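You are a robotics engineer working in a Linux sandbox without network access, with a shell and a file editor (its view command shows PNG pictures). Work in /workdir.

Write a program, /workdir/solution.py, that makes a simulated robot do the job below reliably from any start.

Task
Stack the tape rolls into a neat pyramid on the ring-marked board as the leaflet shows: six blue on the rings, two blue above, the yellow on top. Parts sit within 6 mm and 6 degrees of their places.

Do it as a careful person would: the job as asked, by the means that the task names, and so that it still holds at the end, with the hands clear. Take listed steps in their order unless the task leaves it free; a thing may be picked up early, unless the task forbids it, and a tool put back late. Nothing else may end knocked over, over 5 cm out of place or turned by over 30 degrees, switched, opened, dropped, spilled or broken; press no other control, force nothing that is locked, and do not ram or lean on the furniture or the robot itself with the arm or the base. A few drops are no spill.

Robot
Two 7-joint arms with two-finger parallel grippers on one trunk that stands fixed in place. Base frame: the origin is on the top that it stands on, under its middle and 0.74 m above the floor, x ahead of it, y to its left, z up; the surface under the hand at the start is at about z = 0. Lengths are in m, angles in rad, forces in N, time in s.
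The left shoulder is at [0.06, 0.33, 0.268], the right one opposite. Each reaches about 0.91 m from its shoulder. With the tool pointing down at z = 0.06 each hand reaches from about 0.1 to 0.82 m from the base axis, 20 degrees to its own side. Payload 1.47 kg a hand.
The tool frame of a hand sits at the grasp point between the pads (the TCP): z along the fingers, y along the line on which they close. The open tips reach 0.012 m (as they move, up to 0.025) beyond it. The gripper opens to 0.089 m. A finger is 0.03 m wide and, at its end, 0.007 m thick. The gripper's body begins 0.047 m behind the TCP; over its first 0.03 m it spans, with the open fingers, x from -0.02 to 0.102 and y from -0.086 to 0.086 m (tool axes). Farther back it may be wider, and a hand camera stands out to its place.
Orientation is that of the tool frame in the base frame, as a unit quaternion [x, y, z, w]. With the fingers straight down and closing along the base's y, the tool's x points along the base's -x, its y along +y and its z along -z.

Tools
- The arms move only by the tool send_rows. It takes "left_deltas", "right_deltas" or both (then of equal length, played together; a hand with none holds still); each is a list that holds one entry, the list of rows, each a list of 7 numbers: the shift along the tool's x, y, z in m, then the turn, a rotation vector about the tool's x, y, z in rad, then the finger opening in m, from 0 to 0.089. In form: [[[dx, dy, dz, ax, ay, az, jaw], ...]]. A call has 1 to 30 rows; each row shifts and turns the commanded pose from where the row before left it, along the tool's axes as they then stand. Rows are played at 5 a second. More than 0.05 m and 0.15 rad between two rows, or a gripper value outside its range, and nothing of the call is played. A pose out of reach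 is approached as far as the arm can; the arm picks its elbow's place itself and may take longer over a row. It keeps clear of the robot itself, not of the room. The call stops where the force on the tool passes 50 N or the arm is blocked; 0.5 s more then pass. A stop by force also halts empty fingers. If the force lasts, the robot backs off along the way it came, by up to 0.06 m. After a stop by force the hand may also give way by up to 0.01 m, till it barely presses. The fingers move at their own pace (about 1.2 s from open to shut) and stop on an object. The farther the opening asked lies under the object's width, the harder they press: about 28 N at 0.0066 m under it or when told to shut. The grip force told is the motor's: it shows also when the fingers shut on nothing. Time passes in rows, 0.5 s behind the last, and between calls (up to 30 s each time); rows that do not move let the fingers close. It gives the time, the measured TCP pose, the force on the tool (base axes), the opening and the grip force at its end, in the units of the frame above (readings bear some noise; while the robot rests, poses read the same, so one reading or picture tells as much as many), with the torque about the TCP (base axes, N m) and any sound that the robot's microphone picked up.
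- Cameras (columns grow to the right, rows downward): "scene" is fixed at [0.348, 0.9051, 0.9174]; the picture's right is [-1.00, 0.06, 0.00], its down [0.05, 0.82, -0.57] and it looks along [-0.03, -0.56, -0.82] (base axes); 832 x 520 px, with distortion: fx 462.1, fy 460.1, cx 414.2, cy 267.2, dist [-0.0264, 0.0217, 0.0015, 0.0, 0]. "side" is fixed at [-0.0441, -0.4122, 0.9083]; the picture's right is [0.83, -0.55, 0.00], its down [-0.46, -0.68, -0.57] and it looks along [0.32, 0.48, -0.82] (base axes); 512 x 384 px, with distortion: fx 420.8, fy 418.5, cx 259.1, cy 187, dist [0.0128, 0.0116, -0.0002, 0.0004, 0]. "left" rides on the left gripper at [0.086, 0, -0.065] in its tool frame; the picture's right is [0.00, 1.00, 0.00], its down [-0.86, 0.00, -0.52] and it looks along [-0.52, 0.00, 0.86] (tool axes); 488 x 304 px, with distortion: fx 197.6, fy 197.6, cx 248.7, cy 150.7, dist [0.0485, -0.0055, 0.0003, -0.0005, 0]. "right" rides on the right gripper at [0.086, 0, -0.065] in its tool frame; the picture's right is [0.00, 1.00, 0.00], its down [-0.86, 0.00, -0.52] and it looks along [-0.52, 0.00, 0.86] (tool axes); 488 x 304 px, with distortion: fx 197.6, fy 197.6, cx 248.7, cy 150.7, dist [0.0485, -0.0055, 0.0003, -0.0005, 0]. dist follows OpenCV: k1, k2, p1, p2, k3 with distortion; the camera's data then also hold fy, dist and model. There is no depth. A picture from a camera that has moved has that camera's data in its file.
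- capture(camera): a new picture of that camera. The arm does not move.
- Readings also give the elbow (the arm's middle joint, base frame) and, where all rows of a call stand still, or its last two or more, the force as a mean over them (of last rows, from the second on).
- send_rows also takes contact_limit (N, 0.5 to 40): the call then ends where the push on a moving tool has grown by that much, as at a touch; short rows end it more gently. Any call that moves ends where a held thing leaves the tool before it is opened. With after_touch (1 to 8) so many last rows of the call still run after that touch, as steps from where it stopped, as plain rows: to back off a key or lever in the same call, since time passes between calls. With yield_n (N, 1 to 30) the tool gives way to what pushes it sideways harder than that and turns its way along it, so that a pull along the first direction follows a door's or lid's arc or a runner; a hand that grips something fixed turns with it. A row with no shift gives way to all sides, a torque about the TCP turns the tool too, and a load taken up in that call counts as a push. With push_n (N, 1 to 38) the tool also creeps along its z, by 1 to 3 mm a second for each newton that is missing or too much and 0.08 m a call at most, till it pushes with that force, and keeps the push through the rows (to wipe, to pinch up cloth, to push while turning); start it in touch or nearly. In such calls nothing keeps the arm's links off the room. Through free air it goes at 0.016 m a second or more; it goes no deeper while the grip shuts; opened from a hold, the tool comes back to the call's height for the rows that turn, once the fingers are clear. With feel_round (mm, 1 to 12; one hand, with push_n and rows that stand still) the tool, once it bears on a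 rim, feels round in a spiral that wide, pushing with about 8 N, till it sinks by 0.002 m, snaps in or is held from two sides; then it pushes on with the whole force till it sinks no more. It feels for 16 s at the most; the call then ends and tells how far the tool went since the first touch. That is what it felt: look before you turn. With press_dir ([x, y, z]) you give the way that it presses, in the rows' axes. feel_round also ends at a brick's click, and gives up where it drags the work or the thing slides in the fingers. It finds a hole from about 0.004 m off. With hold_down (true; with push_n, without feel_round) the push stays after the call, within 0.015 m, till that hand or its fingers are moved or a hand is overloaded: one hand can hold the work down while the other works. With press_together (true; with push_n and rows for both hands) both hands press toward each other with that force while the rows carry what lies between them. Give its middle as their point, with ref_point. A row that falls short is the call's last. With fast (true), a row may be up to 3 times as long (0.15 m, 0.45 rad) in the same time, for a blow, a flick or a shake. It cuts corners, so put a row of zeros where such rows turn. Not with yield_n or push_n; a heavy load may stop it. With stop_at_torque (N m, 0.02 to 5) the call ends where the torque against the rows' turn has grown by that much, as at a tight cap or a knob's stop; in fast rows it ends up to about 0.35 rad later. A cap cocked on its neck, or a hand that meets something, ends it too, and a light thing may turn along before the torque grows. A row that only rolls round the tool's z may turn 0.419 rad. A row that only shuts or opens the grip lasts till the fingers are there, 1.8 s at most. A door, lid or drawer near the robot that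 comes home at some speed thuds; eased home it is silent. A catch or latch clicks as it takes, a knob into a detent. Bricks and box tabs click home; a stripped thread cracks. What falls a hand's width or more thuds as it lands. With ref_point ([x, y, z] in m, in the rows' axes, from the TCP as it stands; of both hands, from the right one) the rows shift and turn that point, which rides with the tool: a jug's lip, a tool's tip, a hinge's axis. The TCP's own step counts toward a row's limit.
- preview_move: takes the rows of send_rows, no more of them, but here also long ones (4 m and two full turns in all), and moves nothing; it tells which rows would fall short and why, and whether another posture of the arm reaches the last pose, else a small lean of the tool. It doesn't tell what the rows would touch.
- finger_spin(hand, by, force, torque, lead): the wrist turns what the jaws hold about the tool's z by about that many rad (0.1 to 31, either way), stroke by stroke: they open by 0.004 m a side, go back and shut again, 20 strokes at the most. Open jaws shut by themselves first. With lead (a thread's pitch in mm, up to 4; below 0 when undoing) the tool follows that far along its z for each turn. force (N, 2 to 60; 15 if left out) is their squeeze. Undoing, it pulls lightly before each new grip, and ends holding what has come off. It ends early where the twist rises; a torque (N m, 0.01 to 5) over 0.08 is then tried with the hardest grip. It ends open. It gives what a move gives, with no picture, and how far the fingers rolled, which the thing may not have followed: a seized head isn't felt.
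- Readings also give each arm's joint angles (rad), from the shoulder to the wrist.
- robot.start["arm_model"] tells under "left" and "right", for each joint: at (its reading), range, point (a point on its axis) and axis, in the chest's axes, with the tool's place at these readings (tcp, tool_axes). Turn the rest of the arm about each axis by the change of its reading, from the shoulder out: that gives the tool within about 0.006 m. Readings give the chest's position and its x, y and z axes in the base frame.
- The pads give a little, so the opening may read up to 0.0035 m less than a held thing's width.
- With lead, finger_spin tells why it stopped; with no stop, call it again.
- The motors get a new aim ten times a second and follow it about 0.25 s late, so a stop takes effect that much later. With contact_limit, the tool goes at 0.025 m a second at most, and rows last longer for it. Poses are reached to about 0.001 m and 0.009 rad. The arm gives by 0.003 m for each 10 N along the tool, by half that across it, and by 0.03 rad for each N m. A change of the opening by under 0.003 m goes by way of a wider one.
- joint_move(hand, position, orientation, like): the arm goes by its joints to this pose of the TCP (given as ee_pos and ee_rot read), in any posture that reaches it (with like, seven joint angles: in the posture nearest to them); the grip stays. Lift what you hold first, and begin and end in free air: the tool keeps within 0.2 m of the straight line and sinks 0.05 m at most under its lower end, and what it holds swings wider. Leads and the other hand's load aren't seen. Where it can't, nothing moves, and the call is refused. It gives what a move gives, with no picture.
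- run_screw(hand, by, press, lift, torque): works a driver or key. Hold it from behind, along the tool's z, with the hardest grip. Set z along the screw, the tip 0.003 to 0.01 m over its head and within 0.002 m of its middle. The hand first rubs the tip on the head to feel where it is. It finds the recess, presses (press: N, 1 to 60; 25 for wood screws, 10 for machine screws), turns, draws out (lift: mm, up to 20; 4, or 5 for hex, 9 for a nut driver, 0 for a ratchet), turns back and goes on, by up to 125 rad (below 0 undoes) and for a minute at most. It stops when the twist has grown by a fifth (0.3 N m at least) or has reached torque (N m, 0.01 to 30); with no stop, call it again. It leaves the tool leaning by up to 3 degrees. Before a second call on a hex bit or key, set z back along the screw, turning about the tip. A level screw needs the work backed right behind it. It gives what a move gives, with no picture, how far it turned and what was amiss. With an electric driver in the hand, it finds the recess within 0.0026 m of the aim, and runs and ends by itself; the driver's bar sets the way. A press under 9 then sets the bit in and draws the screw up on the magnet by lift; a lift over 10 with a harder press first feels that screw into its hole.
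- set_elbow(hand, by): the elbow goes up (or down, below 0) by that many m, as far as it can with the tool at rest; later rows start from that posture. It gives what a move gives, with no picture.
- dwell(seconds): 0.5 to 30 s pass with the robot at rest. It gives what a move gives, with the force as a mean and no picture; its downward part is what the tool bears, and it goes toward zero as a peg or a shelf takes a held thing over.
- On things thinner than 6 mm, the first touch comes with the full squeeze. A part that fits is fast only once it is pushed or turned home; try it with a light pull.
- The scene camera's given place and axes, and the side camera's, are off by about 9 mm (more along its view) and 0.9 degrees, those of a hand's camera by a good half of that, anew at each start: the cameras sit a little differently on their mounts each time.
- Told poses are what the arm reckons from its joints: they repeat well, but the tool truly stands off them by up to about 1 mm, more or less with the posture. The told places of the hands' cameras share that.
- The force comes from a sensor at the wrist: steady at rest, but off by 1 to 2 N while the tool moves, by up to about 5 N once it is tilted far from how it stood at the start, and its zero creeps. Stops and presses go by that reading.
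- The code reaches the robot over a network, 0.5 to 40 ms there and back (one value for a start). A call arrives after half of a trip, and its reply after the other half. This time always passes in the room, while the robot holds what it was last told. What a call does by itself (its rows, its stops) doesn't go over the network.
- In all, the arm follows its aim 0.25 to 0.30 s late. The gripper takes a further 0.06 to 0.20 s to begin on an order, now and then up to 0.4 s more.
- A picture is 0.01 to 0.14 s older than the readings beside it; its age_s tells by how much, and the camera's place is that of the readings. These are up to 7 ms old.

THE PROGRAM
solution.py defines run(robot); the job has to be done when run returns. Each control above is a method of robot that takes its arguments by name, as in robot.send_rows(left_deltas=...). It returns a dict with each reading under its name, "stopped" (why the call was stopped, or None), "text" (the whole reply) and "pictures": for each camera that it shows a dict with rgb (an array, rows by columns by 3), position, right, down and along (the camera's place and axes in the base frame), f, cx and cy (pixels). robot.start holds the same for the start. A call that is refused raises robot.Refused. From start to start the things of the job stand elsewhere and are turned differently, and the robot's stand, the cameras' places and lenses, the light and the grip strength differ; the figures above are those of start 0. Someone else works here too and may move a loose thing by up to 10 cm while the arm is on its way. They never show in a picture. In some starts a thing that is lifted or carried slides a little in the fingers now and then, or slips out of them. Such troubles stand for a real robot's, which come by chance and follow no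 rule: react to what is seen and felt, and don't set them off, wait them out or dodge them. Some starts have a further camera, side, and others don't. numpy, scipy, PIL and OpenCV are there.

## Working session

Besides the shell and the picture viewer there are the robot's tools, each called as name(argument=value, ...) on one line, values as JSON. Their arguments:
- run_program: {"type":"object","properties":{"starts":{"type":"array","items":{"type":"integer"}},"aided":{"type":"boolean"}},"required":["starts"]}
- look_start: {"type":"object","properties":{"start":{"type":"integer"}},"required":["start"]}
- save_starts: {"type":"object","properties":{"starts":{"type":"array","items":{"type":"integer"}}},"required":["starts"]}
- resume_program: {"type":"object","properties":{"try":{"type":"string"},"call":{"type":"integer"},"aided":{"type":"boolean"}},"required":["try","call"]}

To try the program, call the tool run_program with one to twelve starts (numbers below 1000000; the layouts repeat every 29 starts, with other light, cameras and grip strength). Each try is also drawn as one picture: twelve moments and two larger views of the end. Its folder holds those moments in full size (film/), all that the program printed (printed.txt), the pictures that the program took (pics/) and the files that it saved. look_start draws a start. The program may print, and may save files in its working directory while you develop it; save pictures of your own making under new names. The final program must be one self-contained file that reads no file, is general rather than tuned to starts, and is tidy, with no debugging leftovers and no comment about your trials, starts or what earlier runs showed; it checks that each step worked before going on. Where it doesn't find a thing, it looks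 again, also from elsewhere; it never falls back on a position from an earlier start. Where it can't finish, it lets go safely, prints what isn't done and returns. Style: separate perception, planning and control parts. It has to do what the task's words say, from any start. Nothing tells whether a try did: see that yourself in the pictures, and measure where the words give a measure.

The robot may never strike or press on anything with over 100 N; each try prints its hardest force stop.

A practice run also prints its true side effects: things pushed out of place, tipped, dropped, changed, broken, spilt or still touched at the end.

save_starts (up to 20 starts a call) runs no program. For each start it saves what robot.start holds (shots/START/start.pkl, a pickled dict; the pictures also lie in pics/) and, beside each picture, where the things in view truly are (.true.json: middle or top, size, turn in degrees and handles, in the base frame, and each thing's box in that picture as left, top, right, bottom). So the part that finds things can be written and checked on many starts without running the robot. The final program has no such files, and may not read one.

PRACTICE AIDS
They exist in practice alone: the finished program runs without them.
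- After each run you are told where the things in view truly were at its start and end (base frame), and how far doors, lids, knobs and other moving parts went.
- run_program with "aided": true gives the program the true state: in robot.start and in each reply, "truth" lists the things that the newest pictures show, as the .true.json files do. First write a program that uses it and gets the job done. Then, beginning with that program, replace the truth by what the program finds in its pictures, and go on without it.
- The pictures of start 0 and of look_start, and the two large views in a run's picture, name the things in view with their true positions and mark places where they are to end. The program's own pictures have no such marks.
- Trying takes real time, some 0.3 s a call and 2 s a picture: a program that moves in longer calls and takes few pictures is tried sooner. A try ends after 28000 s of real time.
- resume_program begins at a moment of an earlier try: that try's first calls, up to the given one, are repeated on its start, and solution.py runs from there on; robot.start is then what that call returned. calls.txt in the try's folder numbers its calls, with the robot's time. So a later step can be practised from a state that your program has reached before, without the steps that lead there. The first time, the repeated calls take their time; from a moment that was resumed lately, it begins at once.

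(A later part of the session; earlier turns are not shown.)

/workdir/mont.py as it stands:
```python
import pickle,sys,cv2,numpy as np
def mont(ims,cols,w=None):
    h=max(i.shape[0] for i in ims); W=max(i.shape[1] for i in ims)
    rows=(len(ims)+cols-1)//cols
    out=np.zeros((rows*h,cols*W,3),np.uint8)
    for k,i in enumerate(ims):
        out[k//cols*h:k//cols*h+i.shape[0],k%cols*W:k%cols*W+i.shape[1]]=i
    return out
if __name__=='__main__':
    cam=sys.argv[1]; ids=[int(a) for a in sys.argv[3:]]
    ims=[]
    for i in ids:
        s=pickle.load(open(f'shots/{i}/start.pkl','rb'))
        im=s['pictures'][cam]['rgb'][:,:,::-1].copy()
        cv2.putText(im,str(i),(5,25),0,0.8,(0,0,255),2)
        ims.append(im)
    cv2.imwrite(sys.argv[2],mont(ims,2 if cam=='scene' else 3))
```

View /workdir/view/a.png

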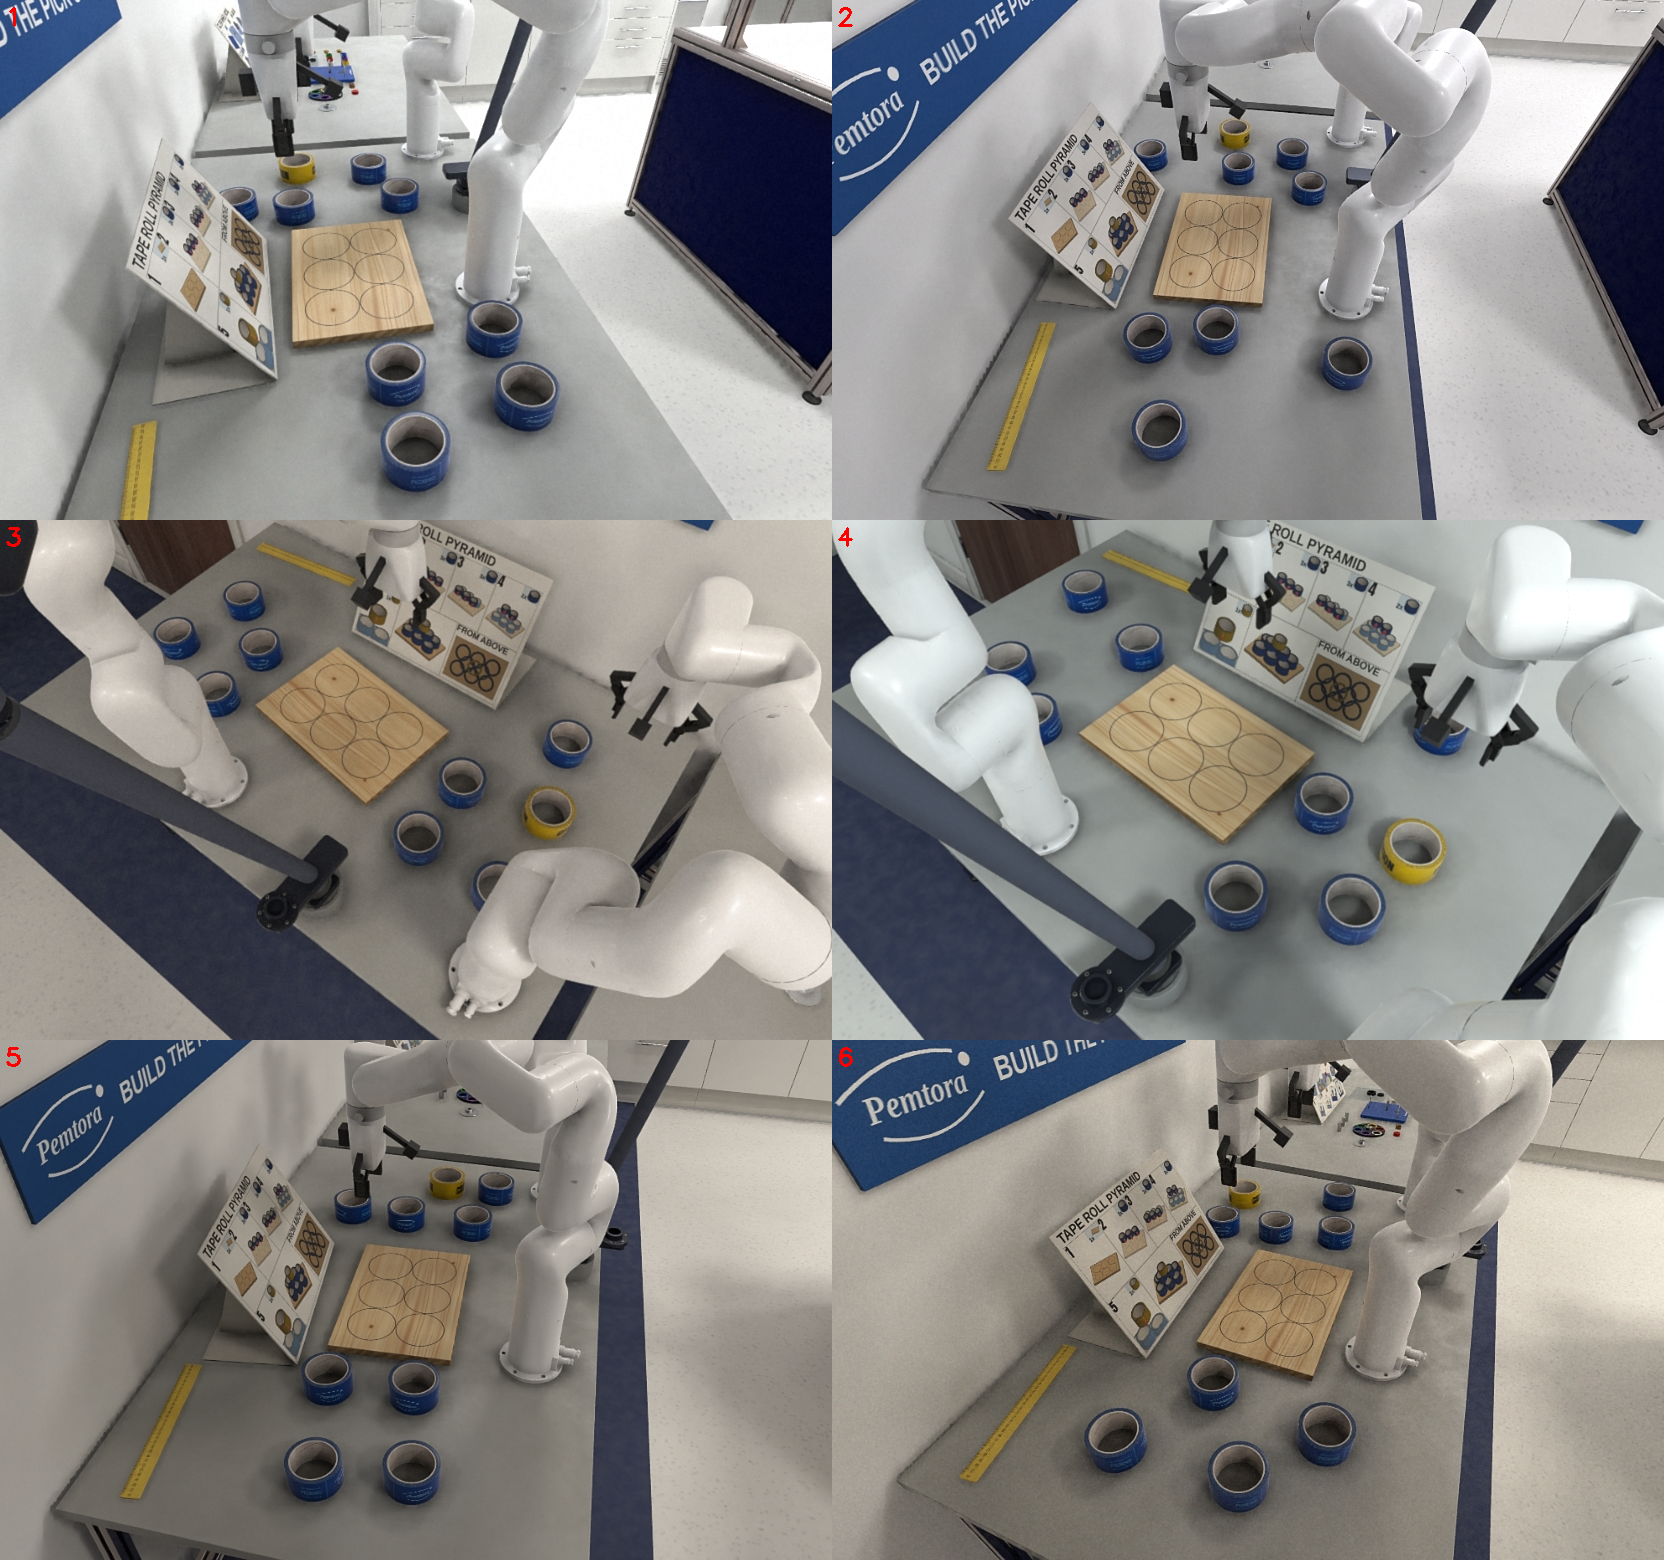

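View /workdir/view/b.png

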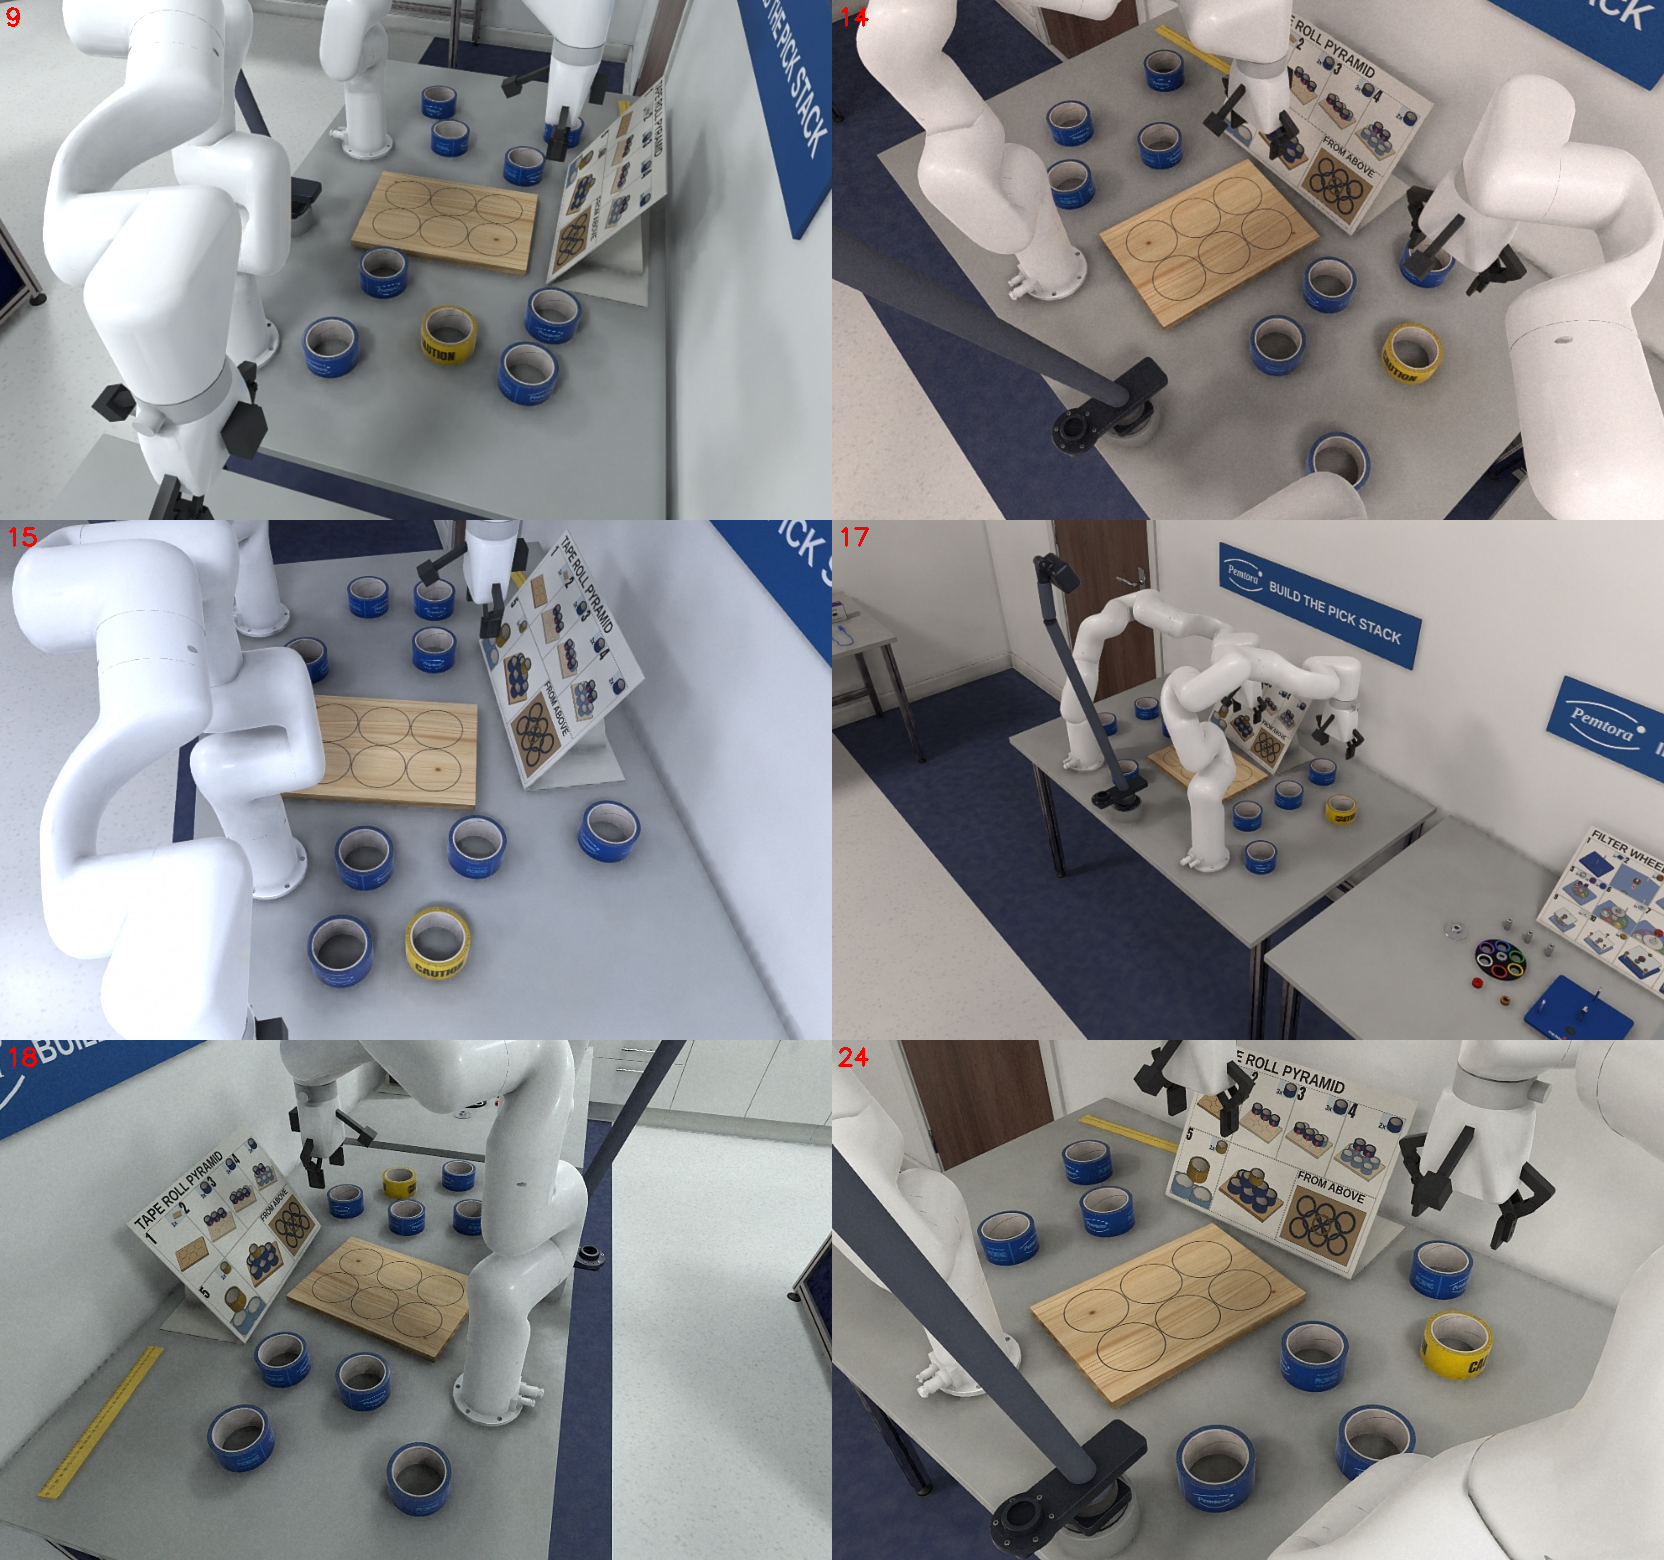

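View /workdir/view/c.png

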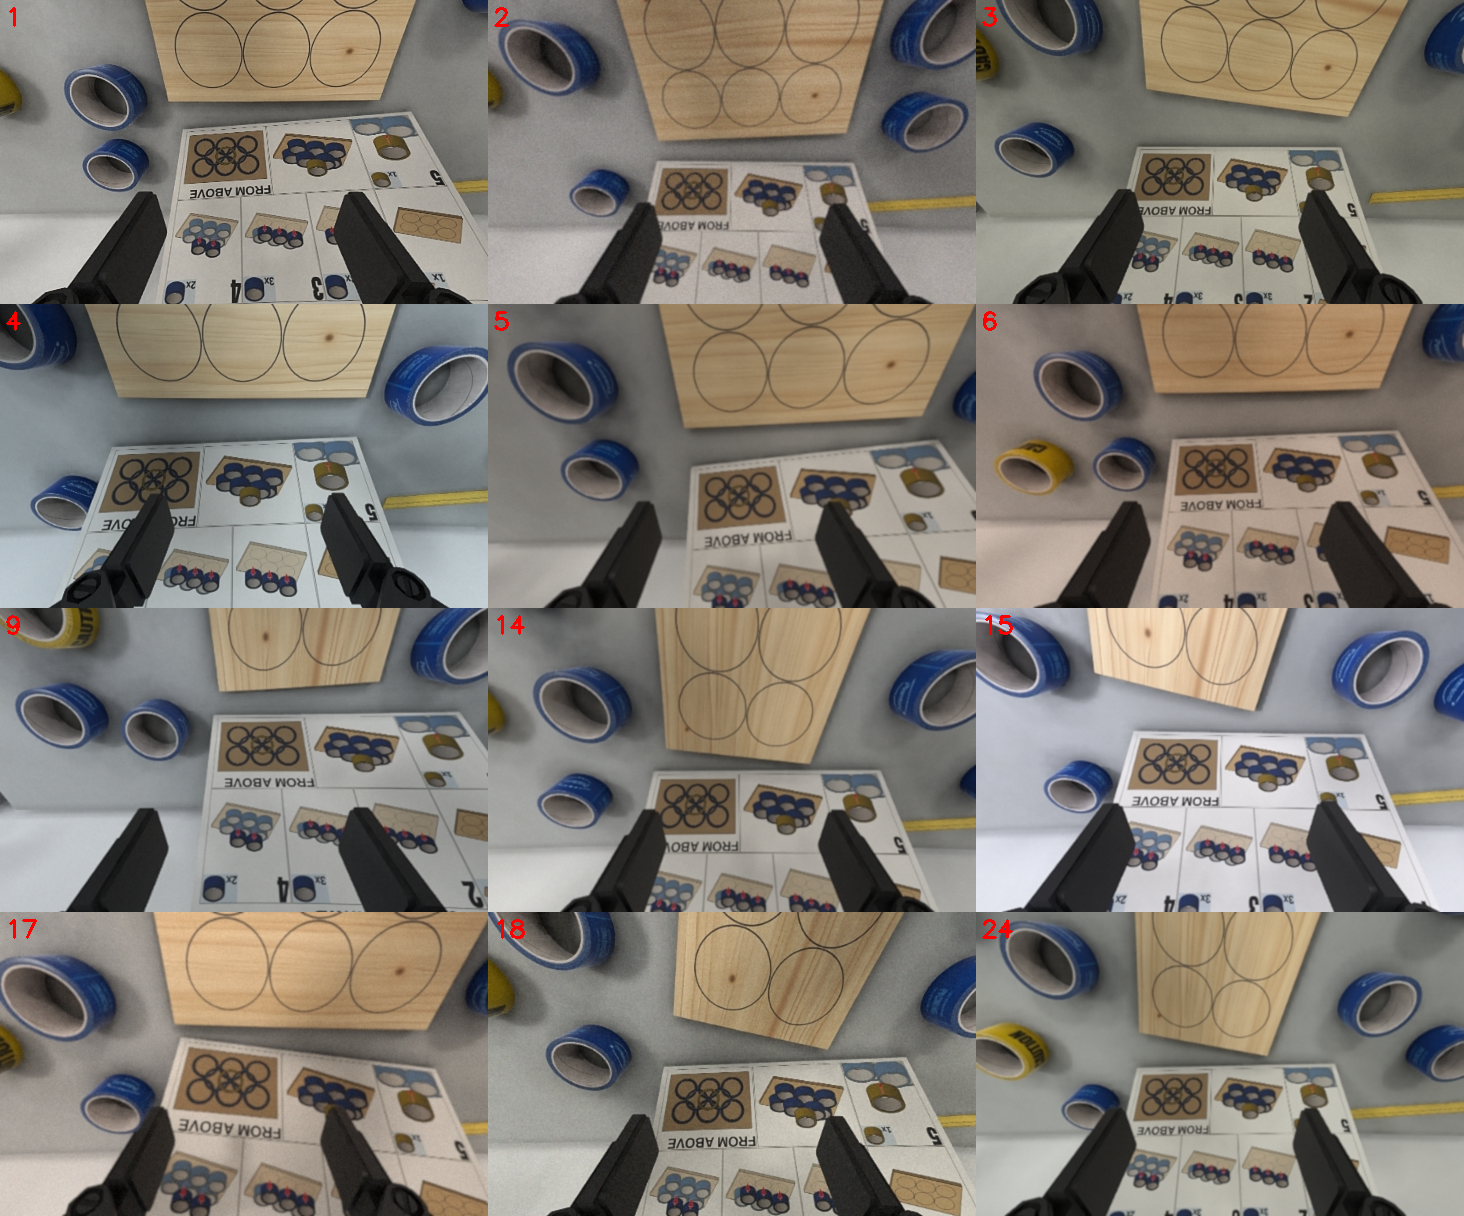

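```bash
cd /workdir; cat > solution.py <<'E'
import numpy as np, pickle, time
from scipy.spatial.transform import Rotation as Rot
R0=np.diag([-1.,1,-1])
def Rz(a): return Rot.from_euler('z',a).as_matrix()
class A:
    def __init__(s,robot): s.r=robot; s.s=robot.start; s.jaw={'left':.089,'right':.089}; s.log=[]
    def pose(s,h): return np.array(s.s[h+'_ee_pos']),Rot.from_quat(s.s[h+'_ee_rot']).as_matrix()
    def rows(s,h,p,R,jaw,step=.03):
        p0,Ra=s.pose(h); rv=Rot.from_matrix(Ra.T@R).as_rotvec(); p=np.array(p)
        n=int(max(1,np.ceil(np.linalg.norm(p-p0)/step),np.ceil(np.linalg.norm(rv)/.14)))
        out=[];Rc=Ra
        for i in range(n):
            out.append([*(Rc.T@(p-p0)/n),*(rv/n),jaw]); Rc=Rc@Rot.from_rotvec(rv/n).as_matrix()
        return [[float(v) for v in r] for r in out]
    def go(s,h,p,R,jaw=None,step=.03,**k):
        if jaw is not None: s.jaw[h]=jaw
        rows=s.rows(h,p,R,s.jaw[h],step)
        t=time.time()
        s.s=s.r.send_rows(**{h+'_deltas':[rows]},**k)
        q,Rq=s.pose(h)
        print(h,'go',np.round(p,4),'err',np.round(q-p,4),np.round(Rot.from_matrix(Rq@R.T).as_rotvec(),4),s.s['stopped'],s.s['t'],list(s.s['pictures']),s.s[h+'_joint angles'],s.s[h+'_opening'],s.s[h+'_wrist_force'],round(time.time()-t,2))
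    def cap(s,c):
        r=s.r.capture(camera=c); s.log.append((c,r)); return r
def run(robot):
    a=A(robot)
    print([m for m in dir(robot) if not m.startswith('_')])
    print(robot.start.get('truth'))
    r=robot.preview_move(left_deltas=[a.rows('left',[.4,.17,.2],R0,.089)]); print(r)
    r=robot.preview_move(left_deltas=[a.rows('left',[.4,.17,.2],Rz(-2)@R0,.089)]); print(r)
    T=Rot.from_euler('y',-.5).as_matrix()
    a.go('right',[.35,-.4,.3],Rz(-1.)@R0)
    print(a.s['text'])
    a.go('left',[.52,.17,.2],T@R0,0.089)
    r=a.cap('left'); print(r['text']); print(r.keys())
    a.go('left',[.55,.08,.2],T@R0); a.cap('left')
    a.go('left',[.55,.2,.2],T@R0); a.cap('left')
    a.go('left',[.55,.08,.12],T@R0); a.cap('left')
    a.go('left',[.55,.2,.12],T@R0); a.cap('left')
    a.go('left',[.31,.2,.25],R0); a.cap('left')
    a.go('left',[.31,.2,.25],Rz(1.57)@R0); a.cap('left');a.cap('scene');a.cap('side')
    a.go('left',[.31,.2,.25],Rz(3.1)@R0); a.cap('left');a.cap('scene');a.cap('side')
    R=Rz(3.1)@R0
    c=np.array([.432,.487,0]); g=c+R[:,1]*.043
    a.go('left',g+[0,0,.15],R,.04); a.cap('left')
    a.go('left',g+[0,0,.08],R,.04); a.cap('left')
    a.go('left',g+[0,0,.03],R,.04); a.cap('left');a.cap('scene')
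    a.go('left',g+[0,0,.03],R,.0); print(a.s['text']);a.cap('left')
    a.go('left',g+[0,0,.12],R,.0); print(a.s['text']);a.cap('left');a.cap('scene')
    a.go('left',g+[0,0,.02],R,.0,step=.01,contact_limit=4); print(a.s['text']);a.cap('left')
    p,_=a.pose('left')
    a.go('left',p,R,.03); print(a.s['text'])
    a.go('left',g+[0,0,.12],R); a.cap('left')
    pickle.dump(a.log,open('log.pkl','wb'))
E
```

```text
(no output)
```

run_program(starts=[0], aided=true)

```text
start 0: the program ran to its end; ended at 33 s after 40 calls; force stops 0; side effects: none; picture: runs/003_start0/film.png
truly, at the start (base frame, m): ring-marked board middle [0.31, 0.207, 0.009], turned -93.0 degrees; tape roll middle [0.25, 0.484, 0.025], turned -107.0 degrees; tape roll middle [0.186, -0.078, 0.025], turned -128.0 degrees; tape roll middle [0.248, 0.663, 0.025], turned -26.0 degrees; tape roll middle [0.239, -0.23, 0.025], turned 107.0 degrees; tape roll middle [0.432, 0.487, 0.025], turned 82.0 degrees; tape roll middle [0.374, -0.065, 0.025], turned 155.0 degrees; tape roll middle [0.482, 0.67, 0.025], turned 43.0 degrees; tape roll middle [0.571, -0.15, 0.025], turned 109.0 degrees; tape roll middle [0.406, -0.247, 0.025], turned -120.0 degrees; leaflet middle [0.634, 0.172, 0.133], turned -90.0 degrees
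truly, at the end (base frame, m): ring-marked board middle [0.31, 0.207, 0.009], turned -93.0 degrees; tape roll middle [0.25, 0.484, 0.025], turned -107.0 degrees; tape roll middle [0.186, -0.078, 0.025], turned -128.0 degrees; tape roll middle [0.248, 0.663, 0.025], turned -26.0 degrees; tape roll middle [0.239, -0.23, 0.025], turned 107.0 degrees; tape roll middle [0.432, 0.485, 0.025], turned 80.0 degrees; tape roll middle [0.374, -0.065, 0.025], turned 155.0 degrees; tape roll middle [0.482, 0.67, 0.025], turned 43.0 degrees; tape roll middle [0.571, -0.15, 0.025], turned 109.0 degrees; tape roll middle [0.406, -0.247, 0.025], turned -120.0 degrees; leaflet middle [0.634, 0.172, 0.133], turned -90.0 degrees; ruler middle [0.69, 0.65, 0.002], turned -83.0 degrees
.316]
chest position: [0.0002, 0.0, 0.268]
chest axes: [[1.0, 0.0, 0.0], [0.0, 1.0, 0.0], [0.0, 0.0, 1.0]]
left go [0.4302 0.444  0.02  ] err [ 0.0002 -0.0001  0.0135] [0.0041 0.0039 0.0056] stopped in row 10 (left hand): the force on the tool changed by as much as was asked; the commanded pose now lies on the row's line, as far along as the tool got 30.8 [] [-0.3, 0.127, 0.003, 2.55, -0.01, 0.468, -0.325] 0.0127 [0.0, 0.1, 0.3] 4.6
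t: 30.8
left_ee_pos: [0.4304, 0.4439, 0.0335]
left_ee_rot: [1.0, -0.018, -0.002, -0.002]
left_wrist_force: [0.0, 0.1, 0.3]
left_moment: [-0.04, 0.0, 0.01]
left_opening: 0.0127
left_grip_force: 27.7
left_joint angles: [-0.3, 0.127, 0.003, 2.55, -0.01, 0.468, -0.325]
left_elbow: [0.1459, 0.3561, 0.552]
right_ee_pos: [0.3498, -0.4006, 0.2996]
right_ee_rot: [0.479, 0.878, -0.002, -0.001]
right_wrist_force: [0.1, 0.0, 0.0]
right_moment: [0.01, 0.01, 0.01]
right_opening: 0.0888
right_grip_force: 0.0
right_joint angles: [0.766, -0.878, -0.674, 2.353, -0.501, 1.552, -1.834]
right_elbow: [-0.061, -0.492, 0.4871]
left joints allow a turn about the tool's z of: [2.793, -3.491]
chest position: [0.0002, 0.0, 0.268]
chest axes: [[1.0, 0.0, 0.0], [0.0, 1.0, 0.0], [0.0, 0.0, 1.0]]
stopped in row 10 (left hand): the force on the tool changed by as much as was asked; the commanded pose now lies on the row's line, as far along as the tool got
left go [0.4304 0.4439 0.0335] err [ 0.0003 -0.0001 -0.0002] [-0.002   0.     -0.0004] None 32.1 [] [-0.304, 0.127, 0.005, 2.55, 0.0, 0.464, -0.339] 0.0305 [0.2, 0.0, 0.4] 1.13
t: 32.1
left_ee_pos: [0.4307, 0.4438, 0.0333]
left_ee_rot: [1.0, -0.021, 0.0, 0.001]
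left_wrist_force: [0.2, 0.0, 0.4]
left_moment: [0.0, 0.03, 0.0]
left_opening: 0.0305
left_grip_force: 0.1
left_joint angles: [-0.304, 0.127, 0.005, 2.55, 0.0, 0.464, -0.339]
left_elbow: [0.145, 0.3559, 0.552]
right_ee_pos: [0.3498, -0.4006, 0.2996]
right_ee_rot: [0.479, 0.878, -0.002, -0.001]
right_wrist_force: [0.0, 0.2, 0.1]
right_moment: [-0.02, 0.0, 0.01]
right_opening: 0.0888
right_grip_force: 0.1
right_joint angles: [0.766, -0.878, -0.674, 2.353, -0.501, 1.552, -1.834]
right_elbow: [-0.061, -0.492, 0.4871]
left joints allow a turn about the tool's z of: [2.793, -3.491]
chest position: [0.0002, 0.0, 0.268]
chest axes: [[1.0, 0.0, 0.0], [0.0, 1.0, 0.0], [0.0, 0.0, 1.0]]
left go [0.4302 0.444  0.12  ] err [-0.0012  0.0002  0.0008] [-0.     -0.002  -0.0004] None 33.3 [] [-0.302, -0.11, 0.002, 2.503, 0.002, 0.749, -0.344] 0.0305 [0.6, 0.2, 0.8] 1.77
```

```bash
cd /workdir; ls runs/003_start0 runs/003_start0/*/; grep -v -E "^(right_|chest|left_)" runs/003_start0/printed.txt | cut -c1-900; cat runs/003_start0/calls.txt | cut -c1-200
```

```text
runs/003_start0:
calls.txt
film
film.png
log.pkl
pics
printed.txt
solution.py

runs/003_start0/film/:
00_0s.png
01_5s.png
02_5s.png
03_13s.png
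04_16s.png
05_19s.png
06_19s.png
07_24s.png
08_26s.png
09_32s.png
10_32s.png
11_33s.png

runs/003_start0/pics/:
000_left.json
000_left.png
000_right.json
000_right.png
000_scene.json
000_scene.png
000_side.json
000_side.png
005_left.json
005_left.png
008_left.json
008_left.png
010_left.json
010_left.png
012_left.json
012_left.png
014_left.json
014_left.png
017_left.json
017_left.png
019_left.json
019_left.png
020_scene.json
020_scene.png
021_side.json
021_side.png
023_left.json
023_left.png
024_scene.json
024_scene.png
025_side.json
025_side.png
027_left.json
027_left.png
029_left.json
029_left.png
031_left.json
031_left.png
032_scene.json
032_scene.png
034_left.json
034_left.png
036_left.json
036_left.png
037_scene.json
037_scene.png
039_left.json
039_left.png
043_left.json
043_left.png
['Refused', 'start']
[{'name': 'ring-marked board', 'centre': [0.31, 0.207, 0.009], 'size': [0.36, 0.25, 0.018], 'yaw': -93.0, 'tilt': 0, 'foot_top_z': [0.0, 0.018]}, {'name': 'tape roll', 'centre': [0.25, 0.484, 0.025], 'size': [0.096, 0.096, 0.05], 'yaw': -107.0, 'tilt': 0, 'foot_top_z': [0.0, 0.05]}, {'name': 'tape roll', 'centre': [0.186, -0.078, 0.025], 'size': [0.096, 0.096, 0.05], 'yaw': -128.0, 'tilt': 0, 'foot_top_z': [0.0, 0.05]}, {'name': 'tape roll', 'centre': [0.248, 0.663, 0.025], 'size': [0.096, 0.096, 0.05], 'yaw': -26.0, 'tilt': 0, 'foot_top_z': [0.0, 0.05]}, {'name': 'tape roll', 'centre': [0.239, -0.23, 0.025], 'size': [0.096, 0.096, 0.05], 'yaw': 107.0, 'tilt': 0, 'foot_top_z': [0.0, 0.05]}, {'name': 'tape roll', 'centre': [0.432, 0.487, 0.025], 'size': [0.096, 0.096, 0.05], 'yaw': 82.0, 'tilt': 0, 'foot_top_z': [0.0, 0.05]}, {'name': 'tape roll', 'centre': [0.374, -0.065, 0.025], 'size':
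{'stopped': None, 'text': 'every row is in reach', 'every row is in reach': '', 'truth': [{'name': 'ring-marked board', 'centre': [0.31, 0.207, 0.009], 'size': [0.36, 0.25, 0.018], 'yaw': -93.0, 'tilt': 0, 'foot_top_z': [0.0, 0.018]}, {'name': 'tape roll', 'centre': [0.25, 0.484, 0.025], 'size': [0.096, 0.096, 0.05], 'yaw': -107.0, 'tilt': 0, 'foot_top_z': [0.0, 0.05]}, {'name': 'tape roll', 'centre': [0.186, -0.078, 0.025], 'size': [0.096, 0.096, 0.05], 'yaw': -128.0, 'tilt': 0, 'foot_top_z': [0.0, 0.05]}, {'name': 'tape roll', 'centre': [0.248, 0.663, 0.025], 'size': [0.096, 0.096, 0.05], 'yaw': -26.0, 'tilt': 0, 'foot_top_z': [0.0, 0.05]}, {'name': 'tape roll', 'centre': [0.239, -0.23, 0.025], 'size': [0.096, 0.096, 0.05], 'yaw': 107.0, 'tilt': 0, 'foot_top_z': [0.0, 0.05]}, {'name': 'tape roll', 'centre': [0.432, 0.487, 0.025], 'size': [0.096, 0.096, 0.05], 'yaw': 82.0, 'tilt': 0, 'f
{'stopped': None, 'text': 'left hand would fall short: row 12, 13, 14, 15 (row 12: joint 2, 7 at its end (1 is at the shoulder); short by 0.006 m and 0.122 rad; another posture of the arm reaches the last pose)', 'left hand would fall short': 'row 12, 13, 14, 15 (row 12: joint 2, 7 at its end (1 is at the shoulder); short by 0.006 m and 0.122 rad; another posture of the arm reaches the last pose)', 'truth': [{'name': 'ring-marked board', 'centre': [0.31, 0.207, 0.009], 'size': [0.36, 0.25, 0.018], 'yaw': -93.0, 'tilt': 0, 'foot_top_z': [0.0, 0.018]}, {'name': 'tape roll', 'centre': [0.25, 0.484, 0.025], 'size': [0.096, 0.096, 0.05], 'yaw': -107.0, 'tilt': 0, 'foot_top_z': [0.0, 0.05]}, {'name': 'tape roll', 'centre': [0.186, -0.078, 0.025], 'size': [0.096, 0.096, 0.05], 'yaw': -128.0, 'tilt': 0, 'foot_top_z': [0.0, 0.05]}, {'name': 'tape roll', 'centre': [0.248, 0.663, 0.025], 'size': [0
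right go [ 0.35 -0.4   0.3 ] err [-0.0008 -0.0011 -0.0004] [ 0.0002  0.0045 -0.0016] None 2.5 [] [0.764, -0.88, -0.674, 2.354, -0.501, 1.552, -1.833] 0.0888 [0.2, -0.3, 0.0] 1.97
t: 2.5
right joints allow a turn about the tool's z of: [6.283, -2.094]
left go [0.52 0.17 0.2 ] err [ 0.0003 -0.0005  0.0004] [ 0.0029  0.0028 -0.0034] None 3.8 [] [0.674, -0.155, -0.316, 2.456, -0.55, 0.415, -2.337] 0.0888 [-0.1, -0.1, 0.4] 1.14
taken
dict_keys(['stopped', 'text', 'taken', 'truth', 'pictures'])
left go [0.55 0.08 0.2 ] err [-0.0007  0.0004  0.    ] [-0.0054 -0.003   0.0048] None 5.5 [] [0.737, 0.059, -0.223, 2.218, -0.513, 0.471, -2.206] 0.0888 [0.2, -0.2, 0.2] 0.99
left go [0.55 0.2  0.2 ] err [ 0.0004 -0.0004 -0.0001] [ 0.0054  0.0047 -0.0048] None 6.9 [] [0.607, -0.093, -0.337, 2.405, -0.443, 0.375, -2.505] 0.0888 [-0.1, 0.0, 0.1] 1.09
left go [0.55 0.08 0.12] err [0.0011 0.     0.0009] [-0.001  -0.003   0.0039] None 8.5 [] [0.717, 0.227, -0.244, 2.253, -0.686, 0.278, -2.021] 0.0888 [0.2, -0.1, 0.1] 1.29
left go [0.55 0.2  0.12] err [-0.0001  0.0004 -0.0004] [-0.0044 -0.003   0.0009] None 10.1 [] [0.504, 0.103, -0.295, 2.457, -0.658, 0.117, -2.283] 0.0888 [-0.2, -0.4, -0.1] 1.18
left go [0.31 0.2  0.25] err [0.0009 0.0001 0.0007] [ 0.004  0.002 -0.006] None 12.8 [] [0.719, -0.691, -0.192, 2.559, -0.129, 1.271, -2.538] 0.0888 [0.2, 0.1, 0.2] 1.94
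left go [0.31 0.2  0.25] err [ 0.      0.0002 -0.0004] [ 0.0028 -0.      0.0093] None 15.8 [] [0.351, -0.684, 0.105, 2.566, 0.068, 1.26, -1.152] 0.0888 [0.5, 0.0, 0.1] 2.44
left go [0.31 0.2  0.25] err [-0.0003 -0.0002 -0.0006] [-0.0019  0.004  -0.0084] None 18.7 [] [-0.019, -0.745, 0.396, 2.557, 0.278, 1.302, 0.152] 0.0888 [0.1, -0.1, 0.0] 2.16
left go [0.4302 0.444  0.15  ] err [ 0.0001  0.0008 -0.0008] [-0.     -0.002   0.0056] None 21.5 [] [-0.316, -0.164, 0.016, 2.463, 0.003, 0.843, -0.339] 0.0403 [0.2, -0.1, 0.1] 2.1
left go [0.4302 0.444  0.08  ] err [-0.     -0.0014  0.0006] [-0.002   0.     -0.0044] None 22.8 [] [-0.311, -0.01, 0.016, 2.532, 0.003, 0.62, -0.346] 0.0403 [0.4, 0.0, 0.4] 1.01
left go [0.4302 0.444  0.03  ] err [ 0.0005  0.0005 -0.0003] [-0.002   0.     -0.0044] None 23.8 [] [-0.311, 0.14, 0.01, 2.55, 0.002, 0.452, -0.347] 0.0403 [0.2, -0.1, 0.4] 0.69
left go [0.4302 0.444  0.03  ] err [-0.0002  0.0001  0.0006] [-0.002   0.      0.0056] None 25.1 [] [-0.309, 0.134, 0.009, 2.553, 0.0, 0.454, -0.337] 0.0127 [0.1, -0.1, 0.5] 1.07
t: 25.1
left joints allow a turn about the tool's z of: [2.793, -3.491]
left go [0.4302 0.444  0.12  ] err [-0.0009 -0.0006 -0.0005] [ 0.0039 -0.0061 -0.0044] None 26.3 [] [-0.305, -0.112, 0.007, 2.508, -0.003, 0.74, -0.34] 0.0127 [0.4, 0.0, -1.1] 1.59
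t: 26.3
left joints allow a turn about the tool's z of: [2.618, -3.316]
left go [0.4302 0.444  0.02  ] err [ 0.0002 -0.0001  0.0135] [0.0041 0.0039 0.0056] stopped in row 10 (left hand): the force on the tool changed by as much as was asked; the commanded pose now lies on the row's line, as far along as the tool got 30.8 [] [-0.3, 0.127, 0.003, 2.55, -0.01, 0.468, -0.325] 0.0127 [0.0, 0.1, 0.3] 4.6
t: 30.8
left joints allow a turn about the tool's z of: [2.793, -3.491]
stopped in row 10 (left hand): the force on the tool changed by as much as was asked; the commanded pose now lies on the row's line, as far along as the tool got
left go [0.4304 0.4439 0.0335] err [ 0.0003 -0.0001 -0.0002] [-0.002   0.     -0.0004] None 32.1 [] [-0.304, 0.127, 0.005, 2.55, 0.0, 0.464, -0.339] 0.0305 [0.2, 0.0, 0.4] 1.13
t: 32.1
left joints allow a turn about the tool's z of: [2.793, -3.491]
left go [0.4302 0.444  0.12  ] err [-0.0012  0.0002  0.0008] [-0.     -0.002  -0.0004] None 33.3 [] [-0.302, -0.11, 0.002, 2.503, 0.002, 0.749, -0.344] 0.0305 [0.6, 0.2, 0.8] 1.77
1 0.1 s preview_move
2 0.1 s preview_move
3 2.5 s send_rows
4 3.8 s send_rows
5 3.8 s capture
6 5.5 s send_rows
7 5.5 s capture
8 6.9 s send_rows
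9 6.9 s capture
10 8.5 s send_rows
11 8.5 s capture
12 10.1 s send_rows
13 10.1 s capture
14 12.8 s send_rows
15 12.8 s capture
16 15.8 s send_rows
17 15.9 s capture
18 15.9 s capture
19 15.9 s capture
20 18.7 s send_rows
21 18.7 s capture
22 18.8 s capture
23 18.8 s capture
24 21.5 s send_rows
25 21.6 s capture
26 22.8 s send_rows
27 22.8 s capture
28 23.8 s send_rows
29 23.8 s capture
30 23.8 s capture
31 25.1 s send_rows
32 25.2 s capture
33 26.3 s send_rows
34 26.4 s capture
35 26.4 s capture
36 30.8 s send_rows
37 30.8 s capture
38 32.1 s send_rows
39 33.3 s send_rows
40 33.3 s capture
```

View /workdir/runs/003_start0/film.png

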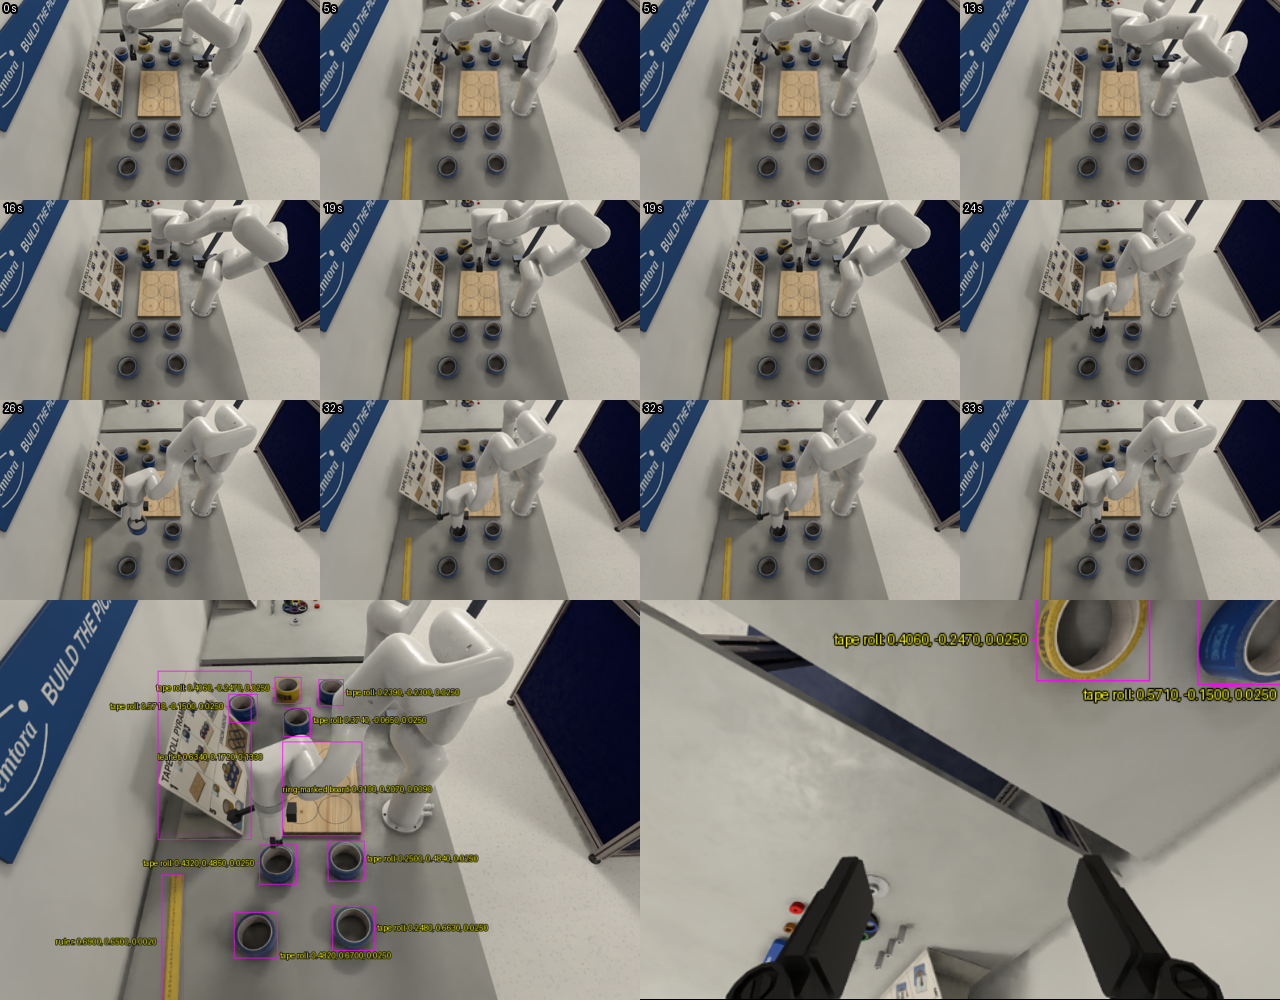

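```bash
cd /workdir; python3 -c "
import cv2,numpy as np
from mont import mont
P='runs/003_start0/pics/'
ims=[cv2.resize(cv2.rotate(cv2.imread(P+f'{i:03d}_left.png'),cv2.ROTATE_180),None,fx=2,fy=2,interpolation=cv2.INTER_CUBIC) for i in (8,10,12,14)]
cv2.imwrite('view/a.png',mont(ims,2))
ims=[cv2.resize(cv2.imread(P+f'{i:03d}_left.png'),None,fx=1.5,fy=1.5,interpolation=cv2.INTER_CUBIC) for i in (17,23,27,29,31,34,36,43)]
cv2.imwrite('view/b.png',mont(ims,2))
"
```

```text
(no output)
```

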